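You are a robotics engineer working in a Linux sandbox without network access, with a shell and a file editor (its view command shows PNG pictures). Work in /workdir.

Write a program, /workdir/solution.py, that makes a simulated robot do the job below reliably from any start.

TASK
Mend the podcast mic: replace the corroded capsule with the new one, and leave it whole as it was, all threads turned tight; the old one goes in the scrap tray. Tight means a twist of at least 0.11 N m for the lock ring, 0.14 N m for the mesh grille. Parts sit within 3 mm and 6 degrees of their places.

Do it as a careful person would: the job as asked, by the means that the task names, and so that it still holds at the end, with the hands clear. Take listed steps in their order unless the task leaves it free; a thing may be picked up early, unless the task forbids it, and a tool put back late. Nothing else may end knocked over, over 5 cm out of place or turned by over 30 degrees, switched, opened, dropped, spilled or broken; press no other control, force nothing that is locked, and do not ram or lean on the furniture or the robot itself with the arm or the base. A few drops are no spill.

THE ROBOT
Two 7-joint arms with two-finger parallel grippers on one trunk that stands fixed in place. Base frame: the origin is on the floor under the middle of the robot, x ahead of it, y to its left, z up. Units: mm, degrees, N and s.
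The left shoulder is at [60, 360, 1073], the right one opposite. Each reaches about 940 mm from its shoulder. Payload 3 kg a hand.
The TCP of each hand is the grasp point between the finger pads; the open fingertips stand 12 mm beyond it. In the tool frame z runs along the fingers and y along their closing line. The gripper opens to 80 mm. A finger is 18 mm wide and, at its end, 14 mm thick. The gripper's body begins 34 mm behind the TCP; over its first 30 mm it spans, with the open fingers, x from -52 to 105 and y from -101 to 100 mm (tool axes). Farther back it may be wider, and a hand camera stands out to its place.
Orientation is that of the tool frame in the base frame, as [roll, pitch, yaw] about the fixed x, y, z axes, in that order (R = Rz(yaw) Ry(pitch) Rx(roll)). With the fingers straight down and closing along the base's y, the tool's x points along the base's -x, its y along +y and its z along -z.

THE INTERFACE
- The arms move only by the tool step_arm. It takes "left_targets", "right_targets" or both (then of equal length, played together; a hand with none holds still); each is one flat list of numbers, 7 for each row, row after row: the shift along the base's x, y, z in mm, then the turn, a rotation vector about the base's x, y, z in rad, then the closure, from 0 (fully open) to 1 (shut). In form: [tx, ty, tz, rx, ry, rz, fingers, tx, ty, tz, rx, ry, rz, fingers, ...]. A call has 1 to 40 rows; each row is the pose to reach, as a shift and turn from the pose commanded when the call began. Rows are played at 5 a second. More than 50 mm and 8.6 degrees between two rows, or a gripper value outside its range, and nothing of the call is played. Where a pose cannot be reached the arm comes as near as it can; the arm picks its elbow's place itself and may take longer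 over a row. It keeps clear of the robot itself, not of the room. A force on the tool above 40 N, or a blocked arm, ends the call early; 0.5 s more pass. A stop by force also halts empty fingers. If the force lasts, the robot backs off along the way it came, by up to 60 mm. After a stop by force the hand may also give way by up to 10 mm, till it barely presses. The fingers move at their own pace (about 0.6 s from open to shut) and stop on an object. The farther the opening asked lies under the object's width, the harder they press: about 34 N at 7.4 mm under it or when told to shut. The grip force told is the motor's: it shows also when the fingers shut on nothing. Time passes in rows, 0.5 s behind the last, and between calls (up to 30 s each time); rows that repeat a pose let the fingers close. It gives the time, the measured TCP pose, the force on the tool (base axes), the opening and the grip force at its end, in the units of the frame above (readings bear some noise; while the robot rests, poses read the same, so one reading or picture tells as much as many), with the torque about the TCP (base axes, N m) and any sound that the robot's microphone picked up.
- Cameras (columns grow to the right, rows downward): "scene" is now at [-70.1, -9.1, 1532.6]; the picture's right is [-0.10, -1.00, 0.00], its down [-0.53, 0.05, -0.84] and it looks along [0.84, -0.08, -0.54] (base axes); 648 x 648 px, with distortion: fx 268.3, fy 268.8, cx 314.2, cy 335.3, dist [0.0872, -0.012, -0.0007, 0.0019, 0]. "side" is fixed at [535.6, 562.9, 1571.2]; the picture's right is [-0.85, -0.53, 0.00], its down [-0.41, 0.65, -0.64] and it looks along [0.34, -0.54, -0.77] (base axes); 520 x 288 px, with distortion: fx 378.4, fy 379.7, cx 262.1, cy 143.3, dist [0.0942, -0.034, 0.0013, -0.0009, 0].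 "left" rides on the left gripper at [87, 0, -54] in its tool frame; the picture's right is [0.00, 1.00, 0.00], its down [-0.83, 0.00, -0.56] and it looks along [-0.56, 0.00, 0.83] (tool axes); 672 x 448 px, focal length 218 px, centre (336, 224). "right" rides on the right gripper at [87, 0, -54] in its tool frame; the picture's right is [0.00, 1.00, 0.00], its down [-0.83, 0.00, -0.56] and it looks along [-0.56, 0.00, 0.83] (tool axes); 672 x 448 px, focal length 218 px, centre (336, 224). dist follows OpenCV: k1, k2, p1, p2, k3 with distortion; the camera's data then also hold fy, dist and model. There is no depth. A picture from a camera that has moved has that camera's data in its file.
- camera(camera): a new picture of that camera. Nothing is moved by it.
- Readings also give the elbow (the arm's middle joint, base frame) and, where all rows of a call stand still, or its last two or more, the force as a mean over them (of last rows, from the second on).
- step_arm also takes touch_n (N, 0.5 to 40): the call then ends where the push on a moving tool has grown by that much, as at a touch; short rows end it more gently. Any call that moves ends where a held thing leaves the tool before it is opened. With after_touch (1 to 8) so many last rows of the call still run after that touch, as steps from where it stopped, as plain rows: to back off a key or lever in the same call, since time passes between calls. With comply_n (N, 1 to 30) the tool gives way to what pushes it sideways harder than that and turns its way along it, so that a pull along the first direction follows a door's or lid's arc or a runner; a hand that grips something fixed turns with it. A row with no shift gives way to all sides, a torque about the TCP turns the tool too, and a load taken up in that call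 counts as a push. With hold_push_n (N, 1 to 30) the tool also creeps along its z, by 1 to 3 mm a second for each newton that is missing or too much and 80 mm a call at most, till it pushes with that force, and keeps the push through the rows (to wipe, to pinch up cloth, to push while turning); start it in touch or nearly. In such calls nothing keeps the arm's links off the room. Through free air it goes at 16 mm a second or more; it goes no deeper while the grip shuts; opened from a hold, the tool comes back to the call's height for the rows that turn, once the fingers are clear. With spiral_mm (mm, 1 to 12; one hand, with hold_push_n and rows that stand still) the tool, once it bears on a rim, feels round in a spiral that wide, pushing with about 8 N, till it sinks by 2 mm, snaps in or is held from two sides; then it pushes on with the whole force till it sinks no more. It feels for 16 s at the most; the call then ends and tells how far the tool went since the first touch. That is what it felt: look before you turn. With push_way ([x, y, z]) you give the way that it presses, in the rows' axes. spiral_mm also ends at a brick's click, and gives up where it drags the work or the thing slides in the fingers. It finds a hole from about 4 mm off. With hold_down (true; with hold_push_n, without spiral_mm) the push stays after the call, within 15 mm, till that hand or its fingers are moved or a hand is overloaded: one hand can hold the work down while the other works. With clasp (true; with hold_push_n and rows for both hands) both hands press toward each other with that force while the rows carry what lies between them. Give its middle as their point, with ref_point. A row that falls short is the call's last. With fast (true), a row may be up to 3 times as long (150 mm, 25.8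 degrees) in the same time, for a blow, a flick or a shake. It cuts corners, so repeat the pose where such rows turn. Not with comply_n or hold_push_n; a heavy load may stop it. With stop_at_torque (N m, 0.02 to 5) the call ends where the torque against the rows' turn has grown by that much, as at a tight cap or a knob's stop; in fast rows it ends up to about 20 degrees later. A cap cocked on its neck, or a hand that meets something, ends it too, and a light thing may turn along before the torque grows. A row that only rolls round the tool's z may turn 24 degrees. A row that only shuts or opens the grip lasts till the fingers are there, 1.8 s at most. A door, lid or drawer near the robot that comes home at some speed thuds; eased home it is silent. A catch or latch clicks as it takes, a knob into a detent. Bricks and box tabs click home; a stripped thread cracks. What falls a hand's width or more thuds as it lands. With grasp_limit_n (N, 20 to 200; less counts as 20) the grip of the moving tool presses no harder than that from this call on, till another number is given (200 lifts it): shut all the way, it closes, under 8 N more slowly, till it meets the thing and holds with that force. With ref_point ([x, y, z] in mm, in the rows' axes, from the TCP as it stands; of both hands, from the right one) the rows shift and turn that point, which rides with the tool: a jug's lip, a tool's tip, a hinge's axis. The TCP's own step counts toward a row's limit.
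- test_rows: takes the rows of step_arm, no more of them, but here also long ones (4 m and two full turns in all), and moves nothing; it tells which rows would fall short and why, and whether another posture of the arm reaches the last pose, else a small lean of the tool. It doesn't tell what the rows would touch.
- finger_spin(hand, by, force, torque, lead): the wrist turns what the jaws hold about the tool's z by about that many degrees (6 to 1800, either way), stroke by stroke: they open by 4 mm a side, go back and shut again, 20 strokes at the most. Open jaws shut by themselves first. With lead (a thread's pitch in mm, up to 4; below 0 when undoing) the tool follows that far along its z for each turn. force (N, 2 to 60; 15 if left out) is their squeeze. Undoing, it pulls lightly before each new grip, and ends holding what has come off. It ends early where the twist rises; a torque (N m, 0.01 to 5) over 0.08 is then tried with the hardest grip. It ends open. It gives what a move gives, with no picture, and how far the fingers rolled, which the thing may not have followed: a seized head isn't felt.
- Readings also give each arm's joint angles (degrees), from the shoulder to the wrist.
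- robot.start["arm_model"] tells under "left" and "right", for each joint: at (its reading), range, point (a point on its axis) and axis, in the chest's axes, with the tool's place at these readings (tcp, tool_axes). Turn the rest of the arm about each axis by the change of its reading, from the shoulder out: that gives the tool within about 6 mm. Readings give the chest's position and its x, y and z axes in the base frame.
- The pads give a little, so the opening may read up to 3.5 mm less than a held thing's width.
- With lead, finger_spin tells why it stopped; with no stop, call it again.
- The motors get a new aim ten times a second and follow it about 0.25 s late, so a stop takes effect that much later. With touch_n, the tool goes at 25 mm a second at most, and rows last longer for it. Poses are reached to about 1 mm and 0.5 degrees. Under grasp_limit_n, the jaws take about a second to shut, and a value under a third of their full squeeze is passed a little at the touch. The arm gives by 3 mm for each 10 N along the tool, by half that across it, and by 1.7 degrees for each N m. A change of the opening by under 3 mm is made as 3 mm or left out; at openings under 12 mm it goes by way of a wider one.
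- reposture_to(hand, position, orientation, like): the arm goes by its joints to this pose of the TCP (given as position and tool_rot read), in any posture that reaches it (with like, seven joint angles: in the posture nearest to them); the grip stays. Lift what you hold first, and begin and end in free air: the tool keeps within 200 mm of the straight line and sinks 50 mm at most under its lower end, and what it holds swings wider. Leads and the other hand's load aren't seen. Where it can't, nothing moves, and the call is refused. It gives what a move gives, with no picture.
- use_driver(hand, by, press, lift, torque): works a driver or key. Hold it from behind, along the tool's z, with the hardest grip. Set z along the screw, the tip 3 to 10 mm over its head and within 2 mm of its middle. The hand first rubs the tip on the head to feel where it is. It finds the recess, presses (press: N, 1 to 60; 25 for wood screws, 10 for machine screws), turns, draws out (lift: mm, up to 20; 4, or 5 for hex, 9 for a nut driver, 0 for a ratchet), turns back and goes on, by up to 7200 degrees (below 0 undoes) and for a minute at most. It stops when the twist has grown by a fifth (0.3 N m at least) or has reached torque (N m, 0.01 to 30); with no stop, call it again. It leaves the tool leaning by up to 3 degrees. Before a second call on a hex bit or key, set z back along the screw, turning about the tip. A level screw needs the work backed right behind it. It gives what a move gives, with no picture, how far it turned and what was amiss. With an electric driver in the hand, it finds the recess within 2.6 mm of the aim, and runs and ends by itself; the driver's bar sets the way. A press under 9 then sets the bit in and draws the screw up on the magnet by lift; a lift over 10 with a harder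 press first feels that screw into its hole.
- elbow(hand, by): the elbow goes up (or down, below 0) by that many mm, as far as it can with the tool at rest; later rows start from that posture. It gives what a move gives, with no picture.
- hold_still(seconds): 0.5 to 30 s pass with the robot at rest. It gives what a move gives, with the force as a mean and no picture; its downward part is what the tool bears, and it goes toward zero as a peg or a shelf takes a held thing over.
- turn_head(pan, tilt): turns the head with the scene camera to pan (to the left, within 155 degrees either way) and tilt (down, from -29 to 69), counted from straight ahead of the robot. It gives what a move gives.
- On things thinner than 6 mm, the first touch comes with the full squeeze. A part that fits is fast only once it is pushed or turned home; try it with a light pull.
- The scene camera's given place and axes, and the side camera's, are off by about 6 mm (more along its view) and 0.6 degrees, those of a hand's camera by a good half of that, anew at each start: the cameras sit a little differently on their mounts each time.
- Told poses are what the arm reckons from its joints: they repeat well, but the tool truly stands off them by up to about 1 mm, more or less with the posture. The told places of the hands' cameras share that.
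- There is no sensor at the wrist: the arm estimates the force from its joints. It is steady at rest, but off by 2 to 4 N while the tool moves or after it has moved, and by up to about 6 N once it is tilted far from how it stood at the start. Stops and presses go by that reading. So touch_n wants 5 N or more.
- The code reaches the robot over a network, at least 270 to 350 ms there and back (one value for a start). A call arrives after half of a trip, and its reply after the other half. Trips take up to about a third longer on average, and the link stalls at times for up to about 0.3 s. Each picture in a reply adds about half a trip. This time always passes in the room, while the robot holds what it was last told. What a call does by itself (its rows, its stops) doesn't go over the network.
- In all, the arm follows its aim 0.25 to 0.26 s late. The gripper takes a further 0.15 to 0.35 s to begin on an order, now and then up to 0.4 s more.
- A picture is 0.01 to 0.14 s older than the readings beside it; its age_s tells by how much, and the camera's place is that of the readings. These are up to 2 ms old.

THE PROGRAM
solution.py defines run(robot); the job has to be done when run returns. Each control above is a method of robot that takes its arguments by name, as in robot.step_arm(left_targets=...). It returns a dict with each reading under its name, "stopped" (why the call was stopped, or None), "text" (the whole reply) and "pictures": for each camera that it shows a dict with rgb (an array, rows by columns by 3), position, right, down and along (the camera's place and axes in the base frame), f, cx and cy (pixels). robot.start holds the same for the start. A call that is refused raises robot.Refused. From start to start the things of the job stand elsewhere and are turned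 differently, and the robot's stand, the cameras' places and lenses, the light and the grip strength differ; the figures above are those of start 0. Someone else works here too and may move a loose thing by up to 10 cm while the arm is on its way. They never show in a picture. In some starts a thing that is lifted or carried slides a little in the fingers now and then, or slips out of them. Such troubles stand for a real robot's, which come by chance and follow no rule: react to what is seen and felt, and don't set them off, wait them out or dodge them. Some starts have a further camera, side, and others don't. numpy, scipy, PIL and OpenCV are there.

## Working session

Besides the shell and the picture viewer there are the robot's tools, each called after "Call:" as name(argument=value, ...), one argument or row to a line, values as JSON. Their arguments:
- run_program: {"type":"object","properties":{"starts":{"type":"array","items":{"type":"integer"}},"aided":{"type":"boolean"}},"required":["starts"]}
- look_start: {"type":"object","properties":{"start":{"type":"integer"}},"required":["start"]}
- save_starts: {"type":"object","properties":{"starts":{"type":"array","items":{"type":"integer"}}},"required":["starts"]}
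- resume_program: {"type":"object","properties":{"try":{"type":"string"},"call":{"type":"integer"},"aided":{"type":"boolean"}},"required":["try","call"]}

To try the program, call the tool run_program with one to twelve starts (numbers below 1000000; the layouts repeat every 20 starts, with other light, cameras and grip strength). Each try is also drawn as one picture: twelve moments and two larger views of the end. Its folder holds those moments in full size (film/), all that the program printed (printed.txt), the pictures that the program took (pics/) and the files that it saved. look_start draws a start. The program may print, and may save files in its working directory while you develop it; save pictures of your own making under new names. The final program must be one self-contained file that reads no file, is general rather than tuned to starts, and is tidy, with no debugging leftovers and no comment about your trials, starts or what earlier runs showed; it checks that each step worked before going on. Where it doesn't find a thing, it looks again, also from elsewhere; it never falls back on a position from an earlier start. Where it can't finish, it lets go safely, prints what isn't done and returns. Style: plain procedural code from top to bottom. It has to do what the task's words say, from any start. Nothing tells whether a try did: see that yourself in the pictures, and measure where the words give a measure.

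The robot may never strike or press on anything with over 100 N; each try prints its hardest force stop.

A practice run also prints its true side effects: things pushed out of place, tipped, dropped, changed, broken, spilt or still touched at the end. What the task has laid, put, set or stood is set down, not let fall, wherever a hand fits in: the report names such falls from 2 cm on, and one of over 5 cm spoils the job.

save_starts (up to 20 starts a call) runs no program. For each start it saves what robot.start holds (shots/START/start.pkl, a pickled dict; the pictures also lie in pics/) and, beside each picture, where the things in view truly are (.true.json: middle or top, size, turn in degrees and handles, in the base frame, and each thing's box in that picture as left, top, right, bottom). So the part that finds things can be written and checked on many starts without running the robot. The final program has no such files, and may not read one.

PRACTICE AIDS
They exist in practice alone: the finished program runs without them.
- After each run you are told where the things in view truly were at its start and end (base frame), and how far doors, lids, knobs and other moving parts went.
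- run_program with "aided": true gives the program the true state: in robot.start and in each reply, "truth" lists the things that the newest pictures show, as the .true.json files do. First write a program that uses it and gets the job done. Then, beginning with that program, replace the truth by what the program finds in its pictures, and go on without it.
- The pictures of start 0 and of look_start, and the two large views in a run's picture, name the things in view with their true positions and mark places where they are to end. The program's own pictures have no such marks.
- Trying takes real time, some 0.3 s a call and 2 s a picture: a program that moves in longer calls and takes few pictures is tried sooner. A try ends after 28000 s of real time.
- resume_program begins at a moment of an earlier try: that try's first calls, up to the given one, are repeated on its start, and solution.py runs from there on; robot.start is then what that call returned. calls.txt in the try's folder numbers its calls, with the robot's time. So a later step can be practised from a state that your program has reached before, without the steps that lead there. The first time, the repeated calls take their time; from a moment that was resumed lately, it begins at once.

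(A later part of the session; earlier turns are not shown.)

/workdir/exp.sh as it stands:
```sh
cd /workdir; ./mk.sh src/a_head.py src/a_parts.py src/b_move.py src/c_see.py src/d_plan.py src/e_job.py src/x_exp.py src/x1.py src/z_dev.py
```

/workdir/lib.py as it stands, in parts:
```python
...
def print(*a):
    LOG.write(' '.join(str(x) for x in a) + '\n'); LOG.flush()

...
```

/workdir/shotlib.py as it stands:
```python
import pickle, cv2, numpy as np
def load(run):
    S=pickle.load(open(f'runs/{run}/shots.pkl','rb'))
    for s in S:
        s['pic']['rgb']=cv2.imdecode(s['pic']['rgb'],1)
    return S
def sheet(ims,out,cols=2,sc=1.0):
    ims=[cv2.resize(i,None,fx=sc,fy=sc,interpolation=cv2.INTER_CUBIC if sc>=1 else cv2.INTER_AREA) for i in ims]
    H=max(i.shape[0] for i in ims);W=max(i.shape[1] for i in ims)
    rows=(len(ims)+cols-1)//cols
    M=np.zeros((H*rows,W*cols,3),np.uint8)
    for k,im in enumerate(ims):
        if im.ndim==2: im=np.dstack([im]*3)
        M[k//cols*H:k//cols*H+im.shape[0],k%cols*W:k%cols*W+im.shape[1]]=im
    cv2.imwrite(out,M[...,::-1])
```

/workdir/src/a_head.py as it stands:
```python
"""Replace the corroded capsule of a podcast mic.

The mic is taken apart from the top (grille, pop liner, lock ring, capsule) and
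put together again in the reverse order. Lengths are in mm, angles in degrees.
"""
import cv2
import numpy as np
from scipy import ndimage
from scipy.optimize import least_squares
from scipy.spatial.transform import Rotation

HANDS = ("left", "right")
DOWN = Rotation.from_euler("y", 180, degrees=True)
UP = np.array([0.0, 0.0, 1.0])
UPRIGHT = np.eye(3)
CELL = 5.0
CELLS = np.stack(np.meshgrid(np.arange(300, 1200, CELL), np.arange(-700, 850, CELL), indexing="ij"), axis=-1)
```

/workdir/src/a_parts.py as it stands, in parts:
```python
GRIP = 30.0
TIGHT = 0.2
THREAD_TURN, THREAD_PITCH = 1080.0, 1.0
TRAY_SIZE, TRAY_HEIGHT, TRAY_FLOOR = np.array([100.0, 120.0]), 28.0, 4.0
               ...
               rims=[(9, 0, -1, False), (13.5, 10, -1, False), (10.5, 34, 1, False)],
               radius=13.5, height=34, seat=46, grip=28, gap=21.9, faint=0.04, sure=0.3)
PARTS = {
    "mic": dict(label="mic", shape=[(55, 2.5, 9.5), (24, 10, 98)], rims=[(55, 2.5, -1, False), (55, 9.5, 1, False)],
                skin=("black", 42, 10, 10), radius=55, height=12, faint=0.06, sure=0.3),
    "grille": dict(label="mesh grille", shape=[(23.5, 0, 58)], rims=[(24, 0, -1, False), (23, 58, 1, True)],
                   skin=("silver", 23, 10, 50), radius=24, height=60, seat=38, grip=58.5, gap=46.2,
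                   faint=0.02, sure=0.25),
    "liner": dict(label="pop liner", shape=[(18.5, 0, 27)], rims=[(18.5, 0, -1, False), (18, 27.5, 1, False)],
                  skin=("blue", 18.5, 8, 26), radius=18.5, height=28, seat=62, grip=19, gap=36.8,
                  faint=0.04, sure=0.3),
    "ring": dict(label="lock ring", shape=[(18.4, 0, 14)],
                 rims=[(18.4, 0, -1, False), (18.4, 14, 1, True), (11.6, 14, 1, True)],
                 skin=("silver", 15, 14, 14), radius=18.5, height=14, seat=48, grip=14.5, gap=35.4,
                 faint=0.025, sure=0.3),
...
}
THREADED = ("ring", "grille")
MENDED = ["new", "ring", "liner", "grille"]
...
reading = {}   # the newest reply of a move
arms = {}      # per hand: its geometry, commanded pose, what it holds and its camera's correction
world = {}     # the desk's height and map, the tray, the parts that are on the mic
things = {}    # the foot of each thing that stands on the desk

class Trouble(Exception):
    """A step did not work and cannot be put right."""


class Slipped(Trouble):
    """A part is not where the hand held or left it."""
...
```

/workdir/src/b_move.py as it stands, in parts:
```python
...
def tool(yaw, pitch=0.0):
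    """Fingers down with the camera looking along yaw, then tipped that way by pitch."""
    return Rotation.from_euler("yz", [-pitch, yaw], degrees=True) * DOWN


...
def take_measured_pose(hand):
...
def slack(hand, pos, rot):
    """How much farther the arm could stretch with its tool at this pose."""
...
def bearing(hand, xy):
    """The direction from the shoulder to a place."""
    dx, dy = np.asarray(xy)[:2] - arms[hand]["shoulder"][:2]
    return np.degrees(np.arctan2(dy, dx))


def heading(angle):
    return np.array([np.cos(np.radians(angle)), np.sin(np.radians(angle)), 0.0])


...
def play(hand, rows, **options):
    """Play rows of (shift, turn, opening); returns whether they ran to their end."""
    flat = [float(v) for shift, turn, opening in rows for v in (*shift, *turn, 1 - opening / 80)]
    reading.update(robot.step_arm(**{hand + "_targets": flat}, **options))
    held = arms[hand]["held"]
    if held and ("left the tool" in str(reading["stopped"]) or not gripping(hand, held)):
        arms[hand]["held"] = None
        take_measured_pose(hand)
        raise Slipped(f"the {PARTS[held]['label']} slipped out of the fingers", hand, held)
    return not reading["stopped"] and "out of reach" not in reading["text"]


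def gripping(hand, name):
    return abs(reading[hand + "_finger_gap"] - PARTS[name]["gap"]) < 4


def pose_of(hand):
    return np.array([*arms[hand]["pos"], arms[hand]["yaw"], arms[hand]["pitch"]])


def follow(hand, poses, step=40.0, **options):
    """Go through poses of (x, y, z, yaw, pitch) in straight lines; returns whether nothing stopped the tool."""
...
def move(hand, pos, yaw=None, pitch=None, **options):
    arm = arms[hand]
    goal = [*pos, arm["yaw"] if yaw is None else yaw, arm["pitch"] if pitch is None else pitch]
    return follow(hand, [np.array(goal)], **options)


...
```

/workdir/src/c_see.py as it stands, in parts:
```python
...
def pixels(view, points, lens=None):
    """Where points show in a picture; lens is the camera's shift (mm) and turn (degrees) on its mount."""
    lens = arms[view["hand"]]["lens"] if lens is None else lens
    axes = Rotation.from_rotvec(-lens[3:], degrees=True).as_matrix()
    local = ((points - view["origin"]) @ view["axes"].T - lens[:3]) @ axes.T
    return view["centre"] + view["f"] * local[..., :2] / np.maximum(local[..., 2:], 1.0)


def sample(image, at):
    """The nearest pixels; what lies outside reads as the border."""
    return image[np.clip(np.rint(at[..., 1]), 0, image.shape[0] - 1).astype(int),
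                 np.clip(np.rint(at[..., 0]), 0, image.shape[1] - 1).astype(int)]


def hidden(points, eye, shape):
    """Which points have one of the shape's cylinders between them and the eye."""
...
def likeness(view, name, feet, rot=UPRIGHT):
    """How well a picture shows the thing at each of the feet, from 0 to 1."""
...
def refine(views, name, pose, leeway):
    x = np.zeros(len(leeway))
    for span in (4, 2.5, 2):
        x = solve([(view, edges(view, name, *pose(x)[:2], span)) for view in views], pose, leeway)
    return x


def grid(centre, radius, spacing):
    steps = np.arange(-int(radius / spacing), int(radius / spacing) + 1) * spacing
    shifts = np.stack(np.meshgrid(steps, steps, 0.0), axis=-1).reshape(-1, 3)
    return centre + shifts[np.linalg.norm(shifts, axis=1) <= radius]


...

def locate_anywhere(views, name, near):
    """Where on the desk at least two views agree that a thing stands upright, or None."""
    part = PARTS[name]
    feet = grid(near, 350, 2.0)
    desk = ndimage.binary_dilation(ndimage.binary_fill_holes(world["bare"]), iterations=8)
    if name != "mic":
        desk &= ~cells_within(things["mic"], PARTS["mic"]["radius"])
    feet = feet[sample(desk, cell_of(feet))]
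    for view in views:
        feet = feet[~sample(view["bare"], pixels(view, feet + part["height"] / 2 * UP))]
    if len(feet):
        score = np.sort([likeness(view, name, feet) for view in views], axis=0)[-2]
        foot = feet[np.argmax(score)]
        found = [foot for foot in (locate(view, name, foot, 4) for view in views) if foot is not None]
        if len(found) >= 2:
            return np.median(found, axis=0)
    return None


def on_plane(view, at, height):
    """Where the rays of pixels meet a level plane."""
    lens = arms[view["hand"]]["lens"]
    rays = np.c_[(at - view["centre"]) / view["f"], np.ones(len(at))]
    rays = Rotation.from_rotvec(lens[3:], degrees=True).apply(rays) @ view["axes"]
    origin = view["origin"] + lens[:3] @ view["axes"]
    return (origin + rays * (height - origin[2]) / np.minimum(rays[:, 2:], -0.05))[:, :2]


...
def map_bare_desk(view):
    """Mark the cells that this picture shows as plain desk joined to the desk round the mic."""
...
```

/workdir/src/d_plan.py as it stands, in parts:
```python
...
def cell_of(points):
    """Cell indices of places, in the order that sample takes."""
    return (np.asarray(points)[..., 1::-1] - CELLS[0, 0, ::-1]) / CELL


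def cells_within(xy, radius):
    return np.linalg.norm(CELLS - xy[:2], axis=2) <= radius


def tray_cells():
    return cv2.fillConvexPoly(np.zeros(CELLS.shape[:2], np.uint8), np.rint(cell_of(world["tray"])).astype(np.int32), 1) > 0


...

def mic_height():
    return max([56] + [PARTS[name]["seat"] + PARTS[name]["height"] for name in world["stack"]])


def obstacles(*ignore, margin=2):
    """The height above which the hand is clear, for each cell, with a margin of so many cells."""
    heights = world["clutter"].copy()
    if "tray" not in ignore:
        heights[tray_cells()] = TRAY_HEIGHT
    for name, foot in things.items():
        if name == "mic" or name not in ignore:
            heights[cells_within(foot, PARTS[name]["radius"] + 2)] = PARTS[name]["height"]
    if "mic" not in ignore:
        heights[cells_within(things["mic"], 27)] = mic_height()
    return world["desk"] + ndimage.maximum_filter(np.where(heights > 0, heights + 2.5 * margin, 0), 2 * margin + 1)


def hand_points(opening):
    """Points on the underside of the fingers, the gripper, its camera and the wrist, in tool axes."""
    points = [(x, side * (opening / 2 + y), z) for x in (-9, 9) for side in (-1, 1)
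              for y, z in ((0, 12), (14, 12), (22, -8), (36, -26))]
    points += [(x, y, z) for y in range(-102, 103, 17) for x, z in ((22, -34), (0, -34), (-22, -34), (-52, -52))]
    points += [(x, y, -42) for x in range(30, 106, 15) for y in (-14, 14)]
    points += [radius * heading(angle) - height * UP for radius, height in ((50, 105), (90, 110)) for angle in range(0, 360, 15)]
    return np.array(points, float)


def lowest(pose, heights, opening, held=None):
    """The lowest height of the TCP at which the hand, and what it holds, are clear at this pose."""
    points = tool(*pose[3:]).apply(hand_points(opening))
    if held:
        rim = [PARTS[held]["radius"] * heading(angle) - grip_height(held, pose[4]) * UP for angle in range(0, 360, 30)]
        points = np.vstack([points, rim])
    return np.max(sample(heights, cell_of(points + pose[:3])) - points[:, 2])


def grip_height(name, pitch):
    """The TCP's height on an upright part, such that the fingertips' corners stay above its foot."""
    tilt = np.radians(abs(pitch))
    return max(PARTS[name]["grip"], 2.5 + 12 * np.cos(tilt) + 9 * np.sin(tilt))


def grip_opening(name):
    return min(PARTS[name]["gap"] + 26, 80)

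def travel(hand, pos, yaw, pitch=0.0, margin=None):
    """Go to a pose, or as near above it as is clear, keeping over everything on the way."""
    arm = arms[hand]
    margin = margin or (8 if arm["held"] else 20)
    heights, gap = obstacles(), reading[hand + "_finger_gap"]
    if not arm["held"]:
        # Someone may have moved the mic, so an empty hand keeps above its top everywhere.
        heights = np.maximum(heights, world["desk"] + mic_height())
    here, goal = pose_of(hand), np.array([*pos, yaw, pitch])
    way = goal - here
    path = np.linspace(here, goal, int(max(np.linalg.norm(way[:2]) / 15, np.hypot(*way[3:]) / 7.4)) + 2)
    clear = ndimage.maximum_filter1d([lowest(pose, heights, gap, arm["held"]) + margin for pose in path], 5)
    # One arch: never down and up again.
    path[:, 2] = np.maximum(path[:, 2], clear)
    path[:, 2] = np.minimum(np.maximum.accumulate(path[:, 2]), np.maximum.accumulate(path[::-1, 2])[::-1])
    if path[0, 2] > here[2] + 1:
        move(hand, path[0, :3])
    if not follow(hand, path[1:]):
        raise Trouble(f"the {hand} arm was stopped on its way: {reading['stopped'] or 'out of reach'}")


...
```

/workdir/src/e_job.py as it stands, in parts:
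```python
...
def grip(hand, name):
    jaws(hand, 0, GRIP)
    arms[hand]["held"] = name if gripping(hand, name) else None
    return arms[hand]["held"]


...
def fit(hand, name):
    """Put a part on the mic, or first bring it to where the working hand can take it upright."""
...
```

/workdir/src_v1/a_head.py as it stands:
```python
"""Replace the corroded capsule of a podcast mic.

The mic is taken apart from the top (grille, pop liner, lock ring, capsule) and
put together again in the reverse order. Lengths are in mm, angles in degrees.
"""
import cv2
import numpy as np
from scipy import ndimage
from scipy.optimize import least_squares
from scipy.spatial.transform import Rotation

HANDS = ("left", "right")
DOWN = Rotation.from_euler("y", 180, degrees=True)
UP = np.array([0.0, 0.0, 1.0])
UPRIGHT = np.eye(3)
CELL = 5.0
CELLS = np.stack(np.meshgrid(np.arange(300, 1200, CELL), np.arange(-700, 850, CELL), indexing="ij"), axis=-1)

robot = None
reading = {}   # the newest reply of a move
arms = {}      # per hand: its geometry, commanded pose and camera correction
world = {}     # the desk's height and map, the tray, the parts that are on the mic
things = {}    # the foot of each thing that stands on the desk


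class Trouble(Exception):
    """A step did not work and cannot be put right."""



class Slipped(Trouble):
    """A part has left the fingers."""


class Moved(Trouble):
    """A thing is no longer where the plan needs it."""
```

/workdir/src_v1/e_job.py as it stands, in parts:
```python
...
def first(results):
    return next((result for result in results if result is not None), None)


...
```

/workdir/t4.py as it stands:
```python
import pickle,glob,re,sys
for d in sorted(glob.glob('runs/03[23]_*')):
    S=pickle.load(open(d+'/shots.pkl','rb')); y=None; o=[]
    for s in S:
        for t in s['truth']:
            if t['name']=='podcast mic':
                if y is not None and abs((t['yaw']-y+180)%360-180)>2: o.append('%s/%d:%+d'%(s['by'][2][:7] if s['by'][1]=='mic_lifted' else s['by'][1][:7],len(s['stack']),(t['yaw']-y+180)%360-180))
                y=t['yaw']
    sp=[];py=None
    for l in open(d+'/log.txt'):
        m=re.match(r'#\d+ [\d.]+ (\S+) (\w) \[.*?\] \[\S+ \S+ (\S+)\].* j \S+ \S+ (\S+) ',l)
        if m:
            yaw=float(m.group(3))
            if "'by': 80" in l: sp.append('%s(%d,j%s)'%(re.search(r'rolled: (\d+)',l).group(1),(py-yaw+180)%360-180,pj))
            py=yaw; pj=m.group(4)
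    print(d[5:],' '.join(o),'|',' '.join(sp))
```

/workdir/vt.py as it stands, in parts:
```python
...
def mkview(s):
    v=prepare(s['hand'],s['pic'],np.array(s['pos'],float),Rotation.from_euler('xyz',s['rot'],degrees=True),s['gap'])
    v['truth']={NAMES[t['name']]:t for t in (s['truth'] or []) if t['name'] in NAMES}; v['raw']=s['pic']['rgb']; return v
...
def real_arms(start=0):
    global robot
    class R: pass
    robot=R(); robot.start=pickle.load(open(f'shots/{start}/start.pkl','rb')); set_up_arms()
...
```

```bash
cd /workdir; for s in 2 8 12; do n=$(grep -B3 -m1 SLIP runs/033_start$s/log.txt | grep -o '^#[0-9]*' | tail -1 | tr -d '#'); echo == $s $n; ./LL 033_start$s '.' $((n-4)) $((n+5)) | grep -v ' loc '; done; ls runs/033_start12; sed -n 1,12p runs/033_start12/calls.txt | cut -c1-200
```

```text
== 2 86
#82 263.1 rise<unscrew l [760.5,85.1,801.2] [-179.9,0.3,-171.6] F [2.5,0.7,1.1] Mz 0.1 gap 35.8 32.9 j 0 71 29
#83 spin<unscrew l[758.8,84.8,804.1] y-171 F[-1.1,-0.6,-0.4] M0.1 g54.3 ['fingers rolled: -720.0','strokes: 5']
#84 spin<unscrew l[758.7,84.5,810.6] y-90 F[-0.5,1.6,-1] M-0.0 g35.3 ['fingers rolled: -440.0','strokes: 3','stopped: it has come off its thread and is still h
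#85 cam19 l mic_lifted<unscrew
lift 0.9
#86 rise<lift_of l[758.7,84.8,841.5] y-90 F[0.7,0,-1.5] M0.0 g25.5 ['STOP 6 (left hand): the held thing left the tool; M']
SLIP ('the lock ring slipped out of the fingers','left','ring')
#87 cam20 l recover
#88 362.4 jaws<recover l [758.6,84.9,841.4] [-179.8,0,-90.4] F [0.6,-0.2,-0.5] Mz 0.1 gap 80.1 0.2 j -15 72 104
#89 363.6 rise<recover l [758.1,84.7,901.2] [-179.8,0,-90.4] F [-0.3,0.2,-0.4] Mz 0.0 gap 80.1 0.1 j -15 72 104
#90 cam21 l recover
#91 368.3 travel<grasp<unscrew l [759.6,84.8,856.4] [179.8,-0.2,158.5] F [-0.5,0.5,0] Mz -0.1 gap 80.1 0.2 j 3 71 1
== 8 236
#232 705.4 settle<grasp<pick_up l [782.4,181.9,797.5] [-180,0.2,150.9] F [-0.5,-1.3,-0.4] Mz -0.0 gap 72.6 0.1 j 3 74 -13
#233 jaws<grip l[782.4,181.8,797.5] y151 F[-0.6,-1.1,-0.6] M0.0 g46.2 
#234 cam55 l pick_up<fit
   inhand grille [-1.1,2.2,-1.4,0.2] [782.8,181.8,741.3] [783,182,740,0]
#235 709.9 rise<pick_up<fit l [782.1,181.9,809.5] [-180,0.2,150.9] F [-0.3,-0.5,-0.7] Mz -0.2 gap 46.2 25.1 j 3 74 -13
#236 travel<seat l[780.2,136.6,861.8] y152 F[-0.1,0,-0.5] M-0.0 g0.0 ['STOP 4 (left hand): the held thing left the tool; M']
SLIP ('the mesh grille slipped out of the fingers','left','grille')
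#237 cam56 l recover
#238 714.1 jaws<recover l [780.1,136.5,862] [180,0.3,152.5] F [0,-0.9,-0.1] Mz -0.1 gap 80.0 0.1 j 3 71 -8
#239 715.4 rise<recover l [779.6,136.4,922.1] [180,0.3,152.5] F [0.7,-1.7,-1.6] Mz -0.1 gap 80.0 0.1 j 3 71 -8
#240 cam57 l recover
#241 717.5 travel<views_round<search l [779.7,136.9,928.7] [-179.8,0,162.7] F [0.4,-1.3,0] Mz 0.0 gap 80.0 0.1 j 1 70 0
== 12 168
#164 490.0 settle<grasp<pick_up l [786.1,214.4,767.5] [-179.7,-0.2,168.6] F [-2.5,-0.2,2.6] Mz 0.1 gap 47.9 0.1 j 2 73 1
#165 jaws<grip l[786.1,214.4,767.4] y169 F[-2.5,-0.1,2.4] M0.2 g21.9 
#166 cam41 l pick_up<fit
   inhand new [-2.4,1.1,-0,0.1] [783.8,214.9,740.5] [784,215,740,0]
#167 494.1 rise<pick_up<fit l [786,214.5,778.7] [-179.7,-0.2,168.6] F [-2.3,1.2,-0.9] Mz -0.0 gap 21.9 29.5 j 2 74 1
#168 travel<seat l[736.7,152.3,831] y163 F[-2.1,0.5,-0.4] M0.1 g0.0 ['STOP 6 (left hand): the held thing left the tool; M']
SLIP ('the new capsule slipped out of the fingers','left','new')
#169 cam42 l recover
#170 498.6 jaws<recover l [736.7,152.3,830.9] [-179.8,-0.1,162.7] F [-2.1,0.6,-0.5] Mz 0.1 gap 80.1 0.1 j 4 87 1
#171 499.8 rise<recover l [736.4,152.1,890.6] [-179.8,-0.1,162.7] F [-2.3,-1.3,-2] Mz 0.0 gap 80.1 0.0 j 4 87 1
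#172 cam43 l recover
#173 501.4 travel<views_round<search l [736.7,152.2,928.9] [-179.8,-0.1,162.7] F [-0.8,0,0] Mz 0.2 gap 80.1 0.1 j 5 87 1
calls.txt
film
film.png
log.txt
pics
printed.txt
shots.pkl
solution.py
state.pkl
1 1.7 s step_arm
2 3.1 s step_arm
3 3.4 s camera
4 4.0 s camera
5 15.2 s step_arm
6 20.0 s step_arm
7 22.2 s step_arm
8 24.1 s step_arm
9 24.4 s camera
10 26.1 s step_arm
11 28.2 s step_arm
12 33.0 s step_arm
```

View /workdir/start0/pics/000_scene.png

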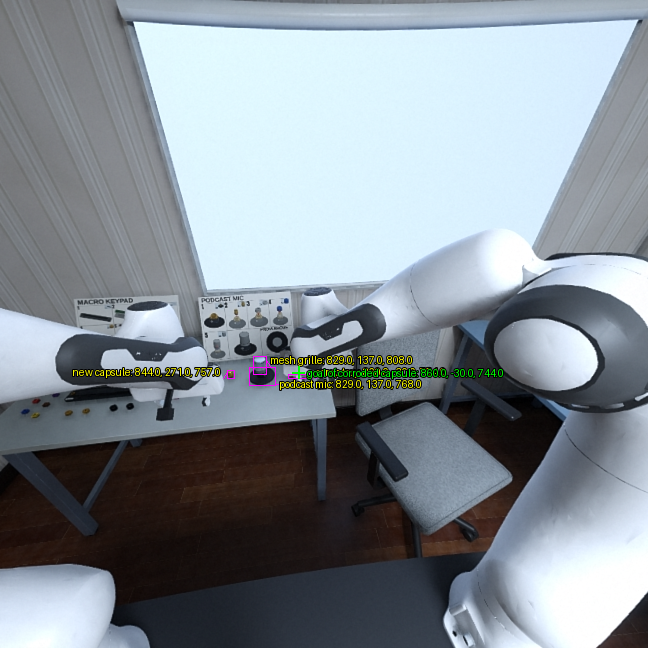

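```bash
cd /workdir; cat > t5.py <<'E'
from vt import *
S=load('033_start12')
ims=[]
for i in range(43,49):
    s=S[i]; arms[s['hand']]['lens']=s['lens']; v=mkview(s)
    if 'new' not in v['truth']: continue
    t=v['truth']['new']
    if not ims: print(t)
    c=pixels(v,np.array(t['centre'],float)); w=60
    M=np.array([[2.5,0,-2.5*(c[0]-w)],[0,2.5,-2.5*(c[1]-w)]])
    ims.append(cv2.warpAffine(v['raw'],M,(300,300),flags=cv2.INTER_CUBIC)[::-1,::-1])
S=load('024_start3')
for i in (14,15):
    s=S[i]; v=mkview(s); t=v['truth']['liner']; print(t)
    c=pixels(v,np.array(t['centre'],float)); w=60
    M=np.array([[2.5,0,-2.5*(c[0]-w)],[0,2.5,-2.5*(c[1]-w)]])
    ims.append(cv2.warpAffine(v['raw'],M,(300,300),flags=cv2.INTER_CUBIC)[::-1,::-1])
sheet(ims,'pics/fallen1.png',4)
E
python3 t5.py
```

```text
{'name': 'new capsule', 'centre': [712.0, 180.0, 753.0], 'size': [27.0, 27.0, 34.0], 'yaw': -104.0, 'tilt': 97, 'foot_top_z': [732.0, 774.0]}
{'name': 'pop liner', 'centre': [674.0, 162.0, 754.0], 'size': [37.0, 37.0, 28.0], 'yaw': 91.0, 'tilt': 180, 'foot_top_z': [740.0, 768.0]}
{'name': 'pop liner', 'centre': [674.0, 162.0, 754.0], 'size': [37.0, 37.0, 28.0], 'yaw': 91.0, 'tilt': 180, 'foot_top_z': [740.0, 768.0]}
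```

View /workdir/pics/fallen1.png

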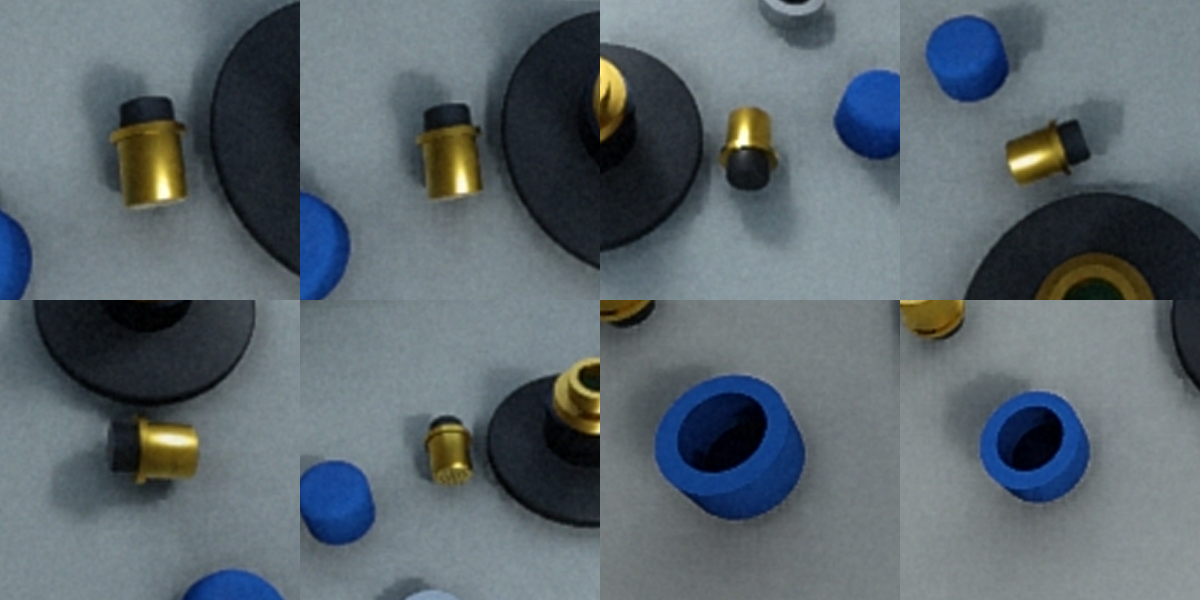

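```bash
cd /workdir; for d in runs/03[23]_*; do echo ${d#runs/} $(grep '^seat' $d/log.txt | cut -d' ' -f2,3 | tr '\n' ' '); done; echo; grep -h '^turned\|^lift' runs/03[23]_*/log.txt | sort | uniq -c | tr '\n' ';'; echo; python3 t4.py | cut -c1-220
```

```text
032_start2
032_start4 new -0.2 ring 0.1 liner 0.5 grille 0.2
032_start5 new 4.8 new -0.6 ring 0.3 liner 0.2 grille 0.2
032_start7 new 9.3 new -0.4 ring 1.1 liner 0.5 grille -0.1
033_start10 new 9.2 new -0.5 ring 0.3 liner 0.4 grille 0.3
033_start11 new -0.1 ring 0.6 liner 0.7 grille -0.3
033_start12
033_start13 new 9.2 new -0.6 ring 0.2 liner 31.3 liner 15.8 liner 12.0 liner 11.5 liner 28.8 liner 24.7 liner 24.6 liner 24.4 liner 24.2 liner 24.1 liner 24.0
033_start14 new 3.3 new 0.2 ring 0.5 liner 0.9 grille 0.3
033_start15 new 10.2 new -0.1 ring 1.2 liner 0.6 grille -0.2
033_start2 new 0.1 ring 0.1 liner 0.6 grille -0.2
033_start3 new 0.1 ring 0.4 liner 0.1 grille 0.2
033_start8 new -0.4 ring 0.7 liner -0.2 grille 0.2
033_start9 new 0.9 ring -0.5 liner 0.6 grille 3.6 grille -0.8

      2 lift -0.1;      1 lift 0.1;      4 lift 0.2;      6 lift 0.3;      9 lift 0.4;      6 lift 0.5;     13 lift 0.6;      6 lift 0.7;      4 lift 0.8;      2 lift 0.9;      4 lift 1.0;     23 turned 1040.0;
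032_start2  | 
032_start4 make_fa/2:-9 | 41(3,j0) 8(12,j-2) 2(7,j-13) 21(35,j1) 2(2,j-31)
032_start5 unscrew/4:+22 make_fa/2:-8 make_fa/4:-3 | 42(4,j2) 8(13,j-1) 1(6,j-13) 21(32,j2) 2(4,j-26)
032_start7 unscrew/4:+16 unscrew/2:+3 make_fa/2:-9 | 48(17,j1) 2(5,j17) 22(32,j1) 1(3,j32)
033_start10 make_fa/4:-8 | 32(11,j0) 2(6,j-9) 21(33,j0) 1(0,j-29)
033_start11 make_fa/2:-30 make_fa/4:-4 | 31(13,j0) 37(10,j-11) 2(7,j-21) 32(8,j1) 1(2,j-6)
033_start12  | 
033_start13 make_fa/2:-10 seat/2:+3 seat/2:-4 | 38(4,j2) 2(5,j6)
033_start14 unscrew/4:+32 make_fa/2:-13 in_plac/4:-4 | 31(12,j0) 2(3,j-10) 22(34,j0) 2(3,j-30)
033_start15 make_fa/2:-10 | 32(14,j0) 2(8,j-13) 22(33,j0) 1(0,j-30)
033_start2 unscrew/2:+4 make_fa/2:-13 | 31(12,j0) 0(1,j-10) 21(32,j1) 2(3,j-28)
033_start3  | 32(11,j4) 2(6,j-6) 22(34,j3) 1(4,j-27)
033_start8 make_fa/2:-6 | 32(12,j1) 12(14,j-10) 2(7,j-24) 22(34,j0) 2(4,j-32)
033_start9  | 31(9,j1) 2(2,j-7) 22(30,j1) 1(1,j-26)
```

```bash
cd /workdir; cp -r src src_v2; python3 - <<'E'
import re
p='src/a_parts.py'; s=open(p).read()
s=s.replace('''GRIP = 30.0
TIGHT = 0.2
''','''GRIP = 30.0
TIGHT = {"ring": 0.16, "grille": 0.2}
''')
s=s.replace('''rims=[(18.5, 0, -1, False), (18, 27.5, 1, False)],
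                  skin''','''rims=[(18.5, 0, -1, False), (12.2, 0, -1, True), (18, 27.5, 1, False)],
                  skin''')
s=s.replace('''rims=[(18.4, 0, -1, False), (18.4, 14, 1, True)''','''rims=[(18.4, 0, -1, True), (15, 0, -1, True), (18.4, 14, 1, True)''')
open(p,'w').write(s)
p='src/a_head.py'; s=open(p).read()
s=s.replace('''CELL = 5.0''','''ATTITUDES = [Rotation.from_euler("yz", [tilt, turn], degrees=True).as_matrix() for tilt in range(0, 181, 15)
             for turn in np.arange(0, 359, 15 / max(np.sin(np.radians(tilt)), 0.01))]
CELL = 5.0''')
open(p,'w').write(s)
p='src/c_see.py'; s=open(p).read()
a=s.index('def locate_anywhere'); b=s.index('def on_plane')
s=s[:a]+'''def suspects(views, name, near):
    """Places over the desk that show a part's colour from all sides and belong to no known thing, best first."""
    feet = grid(near * [1, 1, 0] + world["desk"] * UP, 350, 4.0)
    feet = feet[sample(ndimage.binary_dilation(ndimage.binary_fill_holes(world["bare"]), iterations=8), cell_of(feet))]
    points = np.concatenate([feet[(height < 50) | (np.linalg.norm(feet - things["mic"], axis=1) < 50)] + height * UP
                             for height in range(8, 130, 4)])
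    known = [(foot, mic_shape() if other == "mic" else PARTS[other]["shape"]) for other, foot in things.items()]
    score, count = np.zeros((2, len(points)))
    for view in views:
        blob = cv2.GaussianBlur((view["is"][PARTS[name]["skin"][0]] & ~view["bare"]).astype(np.float32), (0, 0), 5)
        at = pixels(view, points)
        free = sample(view["clear"], at)
        for foot, shape in known:
            free &= ~hidden(points - foot, view["origin"] - foot, shape)
        score, count = score + free * sample(blob, at), count + free
    score /= np.maximum(count, min(len(views), 3))
    while score.max() > 0.3:
        yield points[np.argmax(score)]
        score[np.linalg.norm(points - points[np.argmax(score)], axis=1) < 22] = 0


def polish(views, name, middle, axes):
    """Fit a part's place and attitude to the views; returns its likeness in each, its middle and its axes."""
    half = PARTS[name]["height"] / 2

    def pose(x):
        turned = axes @ Rotation.from_rotvec([*x[3:], 0], degrees=True).as_matrix()
        return middle + x[:3] - half * turned[:, 2], turned, None

    foot, turned, _ = pose(refine(views, name, pose, [3, 3, 3, 8, 8]))
    return np.array([likeness(view, name, foot[None], turned)[0] for view in views]), foot + half * turned[:, 2], turned


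def locate_anyhow(views, name, near):
    """The best fit of a part in any attitude with its middle close to a place."""
    half = PARTS[name]["height"] / 2
    middles = np.concatenate([grid(near + up * UP, 9, 3.0) for up in range(-12, 13, 3)])
    tries = []
    for axes in ATTITUDES:
        score = sum(likeness(view, name, middles - half * axes[:, 2], axes) for view in views)
        tries.append((score.max(), middles[np.argmax(score)], axes))
    tries.sort(key=lambda fit: -fit[0])
    return max((polish(views, name, *fit[1:]) for fit in tries[:8]), key=lambda fit: fit[0].sum())


'''+s[b:]
open(p,'w').write(s)
p='src/d_plan.py'; s=open(p).read()
a=s.index('def mic_height'); b=s.index('def obstacles')
s=s[:a]+'''def mic_shape():
    """The cylinders of the mic with the parts that are on it now."""
    parts = [PARTS[name] for name in world["stack"]]
    return MIC_BODY + [(part["radius"], part["seat"], part["seat"] + part["height"]) for part in parts]


def mic_height():
    return max(top for _, _, top in mic_shape())


'''+s[b:]
open(p,'w').write(s)
p='src/a_parts.py'; s=open(p).read()
s=s.replace('THREADED = ','MIC_BODY = [(55, 0, 12), (25, 12, 48), (15, 48, 56)]\nTHREADED = ')
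open(p,'w').write(s)
E
cat > t6.py <<'E'
from vt import *
import glob
def setup(S,idx,name):
    world.clear(); things.clear()
    s=S[idx[-1]]; world.update(desk=s['desk'],stack=[n for n in s['stack'] if n!=name],bare=np.zeros(CELLS.shape[:2],bool)); things.update({k:v for k,v in s['things'].items() if k!=name})
    V=[]
    for i in idx:
        h=S[i]['hand']; arms[h]['lens']=[x for x in S if x['hand']==h][-1]['lens']
        v=mkview(S[i]); map_bare_desk(v); V.append(v)
    world['bare']|=cells_within(things['mic'],80)
    return V
def tilt(ax): return np.degrees(np.arccos(np.clip(ax[2,2],-1,1)))
def test(run,idx,name,S=None,K=3):
    S=S or load(run); V=setup(S,idx,name)
    t=[v['truth'][name] for v in V if name in v['truth']][-1]
    t0=time.time(); out=[]
    for k,p in zip(range(K),suspects(V,name,things['mic'])):
        sc,m,ax=locate_anyhow(V,name,p)
        out.append(f"seed{np.round(p-t['centre']).astype(int).tolist()} {np.round(sc,2).tolist()} err{np.round(m-t['centre'],1).tolist()} tilt {tilt(ax):.0f}")
    print(run,name,'true tilt',t['tilt'],'%.0fs'%(time.time()-t0)); print('   '+'\n   '.join(out))
if __name__=='__main__':
    test('033_start12',[44,45,46,47],'new')
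    for r in ('033_start8','033_start11'):
        S=load(r)
        idx=[i for i,s in enumerate(S) if 'calibrate' in s['by']][:4]
        test(r,idx,'new',S)
        idx=[i for i,s in enumerate(S) if 'views_round' in s['by']]; print(idx)
        if r[-1]=='8': test(r,idx[:4],'grille',S)
E
python3 t6.py
```

```text
033_start12 new true tilt 97 13s
   seed[-10, -60, 34] [0.48, 0.41, 0.6, 0.27] err[-10.7, -72.0, 28.1] tilt 18
   seed[2, -80, 34] [0.58, 0.41, 0.52, 0.45] err[-9.0, -81.0, 28.1] tilt 25
   seed[-6, 0, 2] [0.46, 0.46, 0.42, 0.36] err[-0.5, -0.1, -0.9] tilt 96
033_start8 new true tilt 0 10s
   seed[2, -1, -2] [0.0, 0.52, 0.64, 0.62] err[-0.4, 0.4, -0.3] tilt 1
   seed[14, -1, 18] [0.0, 0.52, 0.59, 0.6] err[-0.6, 0.4, -0.2] tilt 4
   seed[-18, 7, -10] [0.0, 0.45, 0.29, 0.42] err[-4.2, -0.1, -0.4] tilt 19
[58, 59]
033_start8 grille true tilt 0 8s
   seed[-2, -2, -23] [0.53, 0.58] err[1.5, 1.3, -5.8] tilt 174
   seed[134, -2, -11] [0.41, 0.16] err[143.7, 8.1, -10.2] tilt 99
   seed[134, 30, -7] [0.25, 0.39] err[145.1, 32.9, 4.0] tilt 133
033_start11 new true tilt 0 13s
   seed[-1, 1, -1] [0.5, 0.56, 0.56, 0.55] err[-1.0, -1.4, -0.0] tilt 0
   seed[-9, 1, 23] [0.44, 0.52, 0.43, 0.38] err[-0.7, -1.8, 3.3] tilt 172
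   seed[19, -7, -9] [0.24, 0.2, 0.31, 0.16] err[8.0, -0.4, 3.4] tilt 143
[32, 33]
```

```bash
cd /workdir; python3 - <<'E'
p='src/b_move.py'; s=open(p).read()
s=s.replace('''    held = arms[hand]["held"]
    if held and ("left the tool" in str(reading["stopped"]) or not gripping(hand, held)):
        arms[hand]["held"] = None
        take_measured_pose(hand)
        raise Slipped(f"the {PARTS[held]['label']} slipped out of the fingers", hand, held)
    return not reading["stopped"] and "out of reach" not in reading["text"]


def gripping(hand, name):
    return abs(reading[hand + "_finger_gap"] - PARTS[name]["gap"]) < 4
''','''    arm = arms[hand]
    if arm["held"] and ("left the tool" in str(reading["stopped"]) or reading[hand + "_finger_gap"] < arm["width"] - 7):
        name, arm["held"] = arm["held"], None
        take_measured_pose(hand)
        lose(name, hand, arm["pos"])
        raise Trouble(f"the {PARTS[name]['label']} slipped out of the fingers")
    return not reading["stopped"] and "out of reach" not in reading["text"]


def lose(name, hand, near):
    """Note that a part has to be looked for."""
    things.pop(name, None)
    if name in world["stack"]:
        world["stack"].remove(name)
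    world["lost"][name] = hand, np.array([*near[:2], world["desk"]])
''')
open(p,'w').write(s)

p='src/a_parts.py'; s=open(p).read()
s=s[:s.index('class Trouble')]+'''class Trouble(Exception):
    """A step did not work."""
'''
s=s.replace('''GRIP = 30.0
''','''GRIP = 30.0
TILTS = (0, 8, -8, 15, -15, 22, -22, 27, -27, -35, -42, -50)
''')
s=s.replace('grip=28, gap=21.9,','grip=28, hold=8, gap=21.9,').replace('grip=58.5, gap=46.2,','grip=58.5, hold=22, gap=46.2,').replace('grip=19, gap=36.8,','grip=19, hold=3, gap=36.8,').replace('grip=14.5, gap=35.4,','grip=14.5, hold=1, gap=35.4,')
open(p,'w').write(s)

p='src/d_plan.py'; s=open(p).read()
s=s[:s.index('def obstacles')]+'''def obstacles(*ignore, margin=2):
    """The height above which the hand is clear, for each cell, with a margin of so many cells."""
    heights = world["clutter"].copy()
    if "tray" not in ignore:
        heights[tray_cells()] = TRAY_HEIGHT
    for name, foot in things.items():
        shape = mic_shape() if name == "mic" else [(PARTS[name]["radius"], 0, PARTS[name]["height"])]
        for radius, _, top in shape[:int(name == "mic")] if name in ignore else shape:
            heights = np.maximum(heights, top * cells_within(foot, radius + 2))
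    return world["desk"] + ndimage.maximum_filter(np.where(heights > 0, heights + 2.5 * margin, 0), 2 * margin + 1)


def finger_points(opening):
    """Points on the underside of the fingers, in tool axes."""
    return np.array([(x, side * (opening / 2 + y), z) for x in (-9, 9) for side in (-1, 1)
                     for y, z in ((0, 12), (14, 12), (22, -8), (36, -26))], float)


def hand_points(opening):
    """Points on the underside of the fingers, the gripper, its camera and the wrist, in tool axes."""
    body = [(x, y, z) for y in range(-102, 103, 17) for x, z in ((22, -34), (0, -34), (-22, -34), (-52, -52))]
    camera = [(x, y, -42) for x in range(30, 106, 15) for y in (-14, 14)]
    wrist = [radius * heading(angle) - height * UP for radius, height in ((50, 105), (90, 110))
             for angle in range(0, 360, 15)]
    return np.vstack([finger_points(opening), body, camera, wrist])


def load_points(name, foot, axes, pose):
    """Points on the rims of a part, in the axes of a tool that grips it at this pose."""
    rims = np.array([radius * heading(angle) + end * UP for radius, *ends in PARTS[name]["shape"] for end in ends
                     for angle in range(0, 360, 30)])
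    return tool(*pose[3:]).inv().apply(foot + rims @ axes.T - pose[:3])


def hang(points, pitch):
    """How far points that ride with the tool reach below the TCP."""
    return -tool(0, pitch).apply(points)[:, 2].min()


def lowest(pose, heights, points):
    """The lowest height of the TCP at which points that ride with the tool are clear at this pose."""
    points = tool(*pose[3:]).apply(points)
    return np.max(sample(heights, cell_of(points + pose[:3])) - points[:, 2])


def grip_height(name, pitch):
    """The TCP's height on an upright part, such that the fingertips' corners stay above its foot."""
    return max(PARTS[name]["grip"], 2.5 + hang(finger_points(0), pitch))


def grip_opening(name):
    return min(PARTS[name]["gap"] + 26, 80)


def travel(hand, pos, yaw, pitch=0.0):
    """Go to a pose, or as near above it as is clear, keeping over everything on the way."""
    arm = arms[hand]
    heights, points = obstacles(), hand_points(reading[hand + "_finger_gap"])
    if arm["held"]:
        points = np.vstack([points, arm["load"]])
    else:
        # Someone may have moved the mic, so an empty hand keeps above its top everywhere.
        heights = np.maximum(heights, world["desk"] + mic_height())
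    here, goal = pose_of(hand), np.array([*pos, yaw, pitch])
    way = goal - here
    path = np.linspace(here, goal, int(max(np.linalg.norm(way[:2]) / 15, np.hypot(*way[3:]) / 7.4)) + 2)
    clear = ndimage.maximum_filter1d([lowest(pose, heights, points) + CLEARANCE for pose in path], 5)
    # One arch: never down and up again.
    path[:, 2] = np.maximum(path[:, 2], clear)
    path[:, 2] = np.minimum(np.maximum.accumulate(path[:, 2]), np.maximum.accumulate(path[::-1, 2])[::-1])
    if path[0, 2] > here[2] + 1:
        move(hand, path[0, :3], step=6 if arm["held"] else 40)
    if not follow(hand, path[1:]):
        raise Trouble(f"the {hand} arm was stopped on its way: {reading['stopped'] or 'out of reach'}")


def park(hand):
    """Get an arm out of the way."""
    arm = arms[hand]
    rest = arm["shoulder"] + [390, np.sign(arm["shoulder"][1]) * 80, -45]
    if np.linalg.norm(arm["pos"] - rest) > 10:
        travel(hand, np.maximum(arm["pos"], [0, -np.inf, world["desk"] + 160]), arm["yaw"], arm["pitch"])
        travel(hand, rest, 0.0)


def other(hand):
    return HANDS[1 - HANDS.index(hand)]


def reaches(hand, pose):
    low, high = arms[hand]["roll"]
    return low + 20 < pose[3] - bearing(hand, pose) < high - 20 and slack(hand, pose[:3], tool(*pose[3:])) > 12


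def yaws_at(hand, pos, pitch):
    """The yaws that the arm reaches at a place, those with the wrist toward the shoulder first."""
    turns = sorted(range(-195, 196, 15), key=lambda turn: abs(abs(turn) - 180 * (pitch < 0)))
    return [yaw for yaw in bearing(hand, pos) + np.array(turns) if reaches(hand, np.array([*pos, yaw, pitch]))]


def yaw_for(hand, name, foot, pitch, *ignore, margins=(2, 1, 0)):
    """A yaw at which the hand reaches an upright part at this place and is clear of the rest, or None."""
    pos = foot + grip_height(name, pitch) * UP
    yaws, points = yaws_at(hand, pos, pitch), hand_points(grip_opening(name))
    for margin in margins if yaws else ():
        heights = obstacles(name, *ignore, margin=margin)
        for yaw in yaws:
            if lowest(np.array([*pos, yaw, pitch]), heights, points) < pos[2]:
                return yaw
    return None


def best_grip(hand, name, *places):
    """The hand and the tilt for holding a part upright at all (foot, ignored thing) places, or None."""
    grips = sorted(product(HANDS, TILTS), key=lambda grip: abs(grip[1]) + 15 * (grip[0] != hand))
    for margin, (h, pitch) in product((2, 1, 0), grips):
        if all(yaw_for(h, name, foot, pitch, ignore, margins=[margin]) is not None for foot, ignore in places):
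            return h, pitch
    return None


def spots(name, near):
    """Free places on the desk for a part, those that are roomy and close to near first."""
    room = ndimage.distance_transform_edt(world["open"] & ~tray_cells()) * CELL
    crowding = np.maximum(85 - room, 0)
    for neighbour, foot in things.items():
        if neighbour != name:
            apart = np.linalg.norm(CELLS - foot[:2], axis=2)
            room = np.minimum(room, apart - PARTS[neighbour]["radius"] - 15)
            crowding += np.maximum((140 if {name, neighbour} & {"mic", "grille"} else 90) - apart, 0)
    cost = np.linalg.norm(CELLS - near[:2], axis=2) + 3 * crowding
    cost[room < PARTS[name]["radius"] + 20] = np.inf
    cost[::2] = cost[:, ::2] = np.inf
    for index in np.argsort(cost, axis=None)[:np.isfinite(cost).sum()]:
        yield np.array([*CELLS.reshape(-1, 2)[index], world["desk"]])


def free_spot(name, near, *grips):
    """The best free place where each (hand, pitch) can hold the part upright."""
    for foot in spots(name, near):
        if (all(slack(hand, foot, tool(bearing(hand, foot), abs(pitch))) > 25 for hand, pitch in grips)
                and all(yaw_for(hand, name, foot, pitch, margins=[2]) is not None for hand, pitch in grips)):
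            return foot
    raise Trouble(f"there is no free place for the {PARTS[name]['label']}")


def azimuth(vector):
    return np.degrees(np.arctan2(vector[1], vector[0]))


def tilt_of(axis):
    return np.degrees(np.arccos(np.clip(axis[2], -1, 1)))


def fallen_grips(name, middle, axis):
    """Ways to grip a part that lies anyhow, across it or end to end: cost, hand, pose, width."""
    part = PARTS[name]
    across = middle + part["hold"] * axis * (1 if tilt_of(axis) < 135 else -1)
    ways = [(turn, across, part["gap"]) for turn in range(-360, 361, 15 if abs(axis[2]) > 0.98 else 180)]
    if abs(axis[2]) < 0.2:
        ways += [(turn, middle, part["height"]) for turn in range(-270, 271, 180)]
    for margin in (1, 0):
        heights = obstacles(margin=margin)
        for hand, (turn, pos, width), pitch in product(HANDS, ways, TILTS):
            pose = np.array([*pos, azimuth(axis) + turn, pitch])
            if reaches(hand, pose):
                pose[2] = max(pos[2], lowest(pose, heights, hand_points(width + 16)) + 1.5)
                if pose[2] < pos[2] + 6:
                    yield 30 * (1 - margin) + 20 * (not arms[hand]["calibrated"]) + 0.1 * abs(pitch), hand, pose, width


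def endings(axis, load):
    """Tilts of the hand at which a held part can be set down: cost, pitch, quarter turns that it then lacks."""
    for pitch in range(-60, 28, 3):
        tilt = tilt_of(tool(0, pitch).apply(axis))
        lacks = round(tilt / 90)
        if abs(tilt - 90 * lacks) < 14:
            touch = max(hang(load, pitch), hang(finger_points(0), pitch))
            if touch < hang(load, pitch) + 8 and hang(hand_points(0), pitch) <= touch:
                yield 100 * lacks + abs(tilt - 90 * lacks) + 0.1 * abs(pitch), pitch, lacks


def landing(hand, name, near, axis, load, pitch, lying):
    """A pose at which to set a held part down, or None. A lying part gets its top toward the shoulder."""
    heights, points = obstacles(), hand_points(80)
    height = max(hang(load, pitch), hang(points, pitch)) + 1
    for foot in islice(spots(name, near), 300):
        for yaw in yaws_at(hand, foot + height * UP, pitch):
            pose = np.array([*foot + height * UP, yaw, pitch])
            away = bearing(hand, foot) + (azimuth(-tool(yaw, pitch).apply(axis)) - bearing(hand, foot) + 180) % 360 - 180
            again = np.array([*foot + 20 * UP, away, max(TILTS)])
            if lowest(pose, heights, points) < pose[2] and not (
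                    lying and not (abs(away - bearing(hand, foot)) < 80 and reaches(hand, again)
                                   and lowest(again, heights, points) < again[2])):
                return pose
    return None


def plan_turn(name, middle, axes):
    """The move that gets a part nearest to upright: hand, pose and width of the grip, load, pose of the landing."""
    plans = []
    for cost, hand, pose, width in fallen_grips(name, middle, axes[:, 2]):
        load = load_points(name, middle - PARTS[name]["height"] / 2 * axes[:, 2], axes, pose)
        axis = tool(*pose[3:]).inv().apply(axes[:, 2])
        plans += [(cost + more, hand, pose, width, load, axis, pitch, lacks)
                  for more, pitch, lacks in sorted(endings(axis, load))[:1]]
    for _, hand, pose, width, load, axis, pitch, lacks in sorted(plans, key=lambda plan: plan[0])[:40]:
        goal = landing(hand, name, middle, axis, load, pitch, lacks == 1)
        if goal is not None:
            return hand, pose, width, load, goal
    raise Trouble(f"the {PARTS[name]['label']} lies where it cannot be taken up")
'''
open(p,'w').write(s)
p='src/a_parts.py'; s=open(p).read()
s=s.replace('GRIP = 30.0\n','GRIP = 30.0\nCLEARANCE = 20.0\n')
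open(p,'w').write(s)
p='src/a_head.py'; s=open(p).read()
s=s.replace('import cv2\n','from itertools import islice, product\n\nimport cv2\n')
open(p,'w').write(s)
E
cat > t7.py <<'E'
from t6 import *
S=load('033_start12'); real_arms(12)
w,t,a=pickle.load(open('runs/033_start12/state.pkl','rb'))
world.update(w); things.update(t); arms['left']['calibrated']=True
print(things)
def R(tilt,az): return Rotation.from_euler('yz',[tilt,az],degrees=True).as_matrix()
for name,m,ax in (('new',[712,180,753],R(96,-170)),('new',[650,0,753],R(96,170)),('new',[650,0,753],R(96,0)),('new',[650,0,757],R(180,0)),('liner',[650,0,754],R(180,0)),('liner',[650,0,758.5],R(90,120)),('ring',[650,0,747],R(180,0)),('ring',[650,0,758.5],R(90,120)),('grille',[650,0,770],R(180,0)),('grille',[650,0,764],R(90,120))):
    t0=time.time()
    try:
        h,p,wd,ld,g=plan_turn(name,np.array(m,float),ax)
        res=(tool(*g[3:])*tool(*p[3:]).inv()).apply(ax[:,2])
        print(name,m,h,np.round(p),wd,np.round(g),'tilt %.0f az %.0f'%(tilt_of(res),azimuth(res)),'%.1fs'%(time.time()-t0))
    except Trouble as e: print(name,m,e,time.time()-t0)
E
python3 t7.py
```

```text
{'mic': array([698.335353, 104.169304, 739.3     ]), 'grille': array([645.44454168, -25.72832105, 739.3       ]), 'liner': array([694.83795227, 244.62624942, 739.3       ]), 'ring': array([615.30456148, 214.77529553, 739.3       ])}
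new [712, 180, 753] left [712. 180. 755. -80.  -8.] 34 [ 785.  225.  755. -146.    0.] tilt 96 az 125 0.1s
new [650, 0, 753] the new capsule lies where it cannot be taken up 0.061046600341796875
new [650, 0, 753] the new capsule lies where it cannot be taken up 0.06405448913574219
new [650, 0, 757] the new capsule lies where it cannot be taken up 0.29119348526000977
liner [650, 0, 754] the pop liner lies where it cannot be taken up 0.28121447563171387
liner [650, 0, 758.5] the pop liner lies where it cannot be taken up 0.06915807723999023
ring [650, 0, 747] the lock ring lies where it cannot be taken up 0.2887566089630127
ring [650, 0, 758.5] the lock ring lies where it cannot be taken up 0.06700563430786133
grille [650, 0, 770] left [ 650.    0.  796. -135.  -50.] 46.2 [ 615. -115.  775. -146.   27.] tilt 103 az -146 2.8s
grille [650, 0, 764] left [639.  19. 769. -60.   0.] 46.2 [ 625. -115.  769.   35.    0.] tilt 90 az -145 0.3s
```

```bash
cd /workdir; sed -i "s/^print(things)/for n in ('liner','ring','grille'): del things[n]/" t7.py; sed -i 's/\[650,0,/[680,240,/g' t7.py; python3 t7.py
```

```text
new [712, 180, 753] left [712. 180. 755. -80.  -8.] 34 [715. 245. 755. -55.   0.] tilt 96 az -144 0.1s
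new [680, 240, 753] left [672. 241. 756. -10.  27.] 21.9 [ 675.  245.  767. -191.  -60.] tilt 9 az -11 0.6s
new [680, 240, 753] left [ 688.  240.  756. -180.   27.] 21.9 [ 675.  245.  767. -191.  -60.] tilt 9 az -11 0.4s
new [680, 240, 757] left [ 680.  240.  765. -180.   27.] 21.9 [675. 245. 755.  49. -54.] tilt 99 az -131 1.9s
liner [680, 240, 754] left [ 680.  240.  757. -180.   27.] 36.8 [675. 245. 760.  49. -57.] tilt 96 az -131 1.7s
liner [680, 240, 758.5] left [678. 243. 758. -60.  27.] 36.8 [ 675.  245.  759. -191.  -57.] tilt 6 az -11 0.6s
ring [680, 240, 747] left [ 680.  240.  753. -195.    0.] 35.4 [675. 245. 753. -11.   0.] tilt 180 az -176 0.6s
ring [680, 240, 758.5] left [680. 241. 758. -60.  27.] 35.4 [ 675.  245.  755. -191.  -54.] tilt 9 az -11 0.6s
grille [680, 240, 770] left [ 680.  240.  792. -195.   27.] 46.2 [675. 245. 766.  49. -60.] tilt 93 az -131 2.0s
grille [680, 240, 764] left [669. 259. 764. -60.  27.] 46.2 [ 675.  245.  793. -191.  -60.] tilt 3 az -11 0.6s
```

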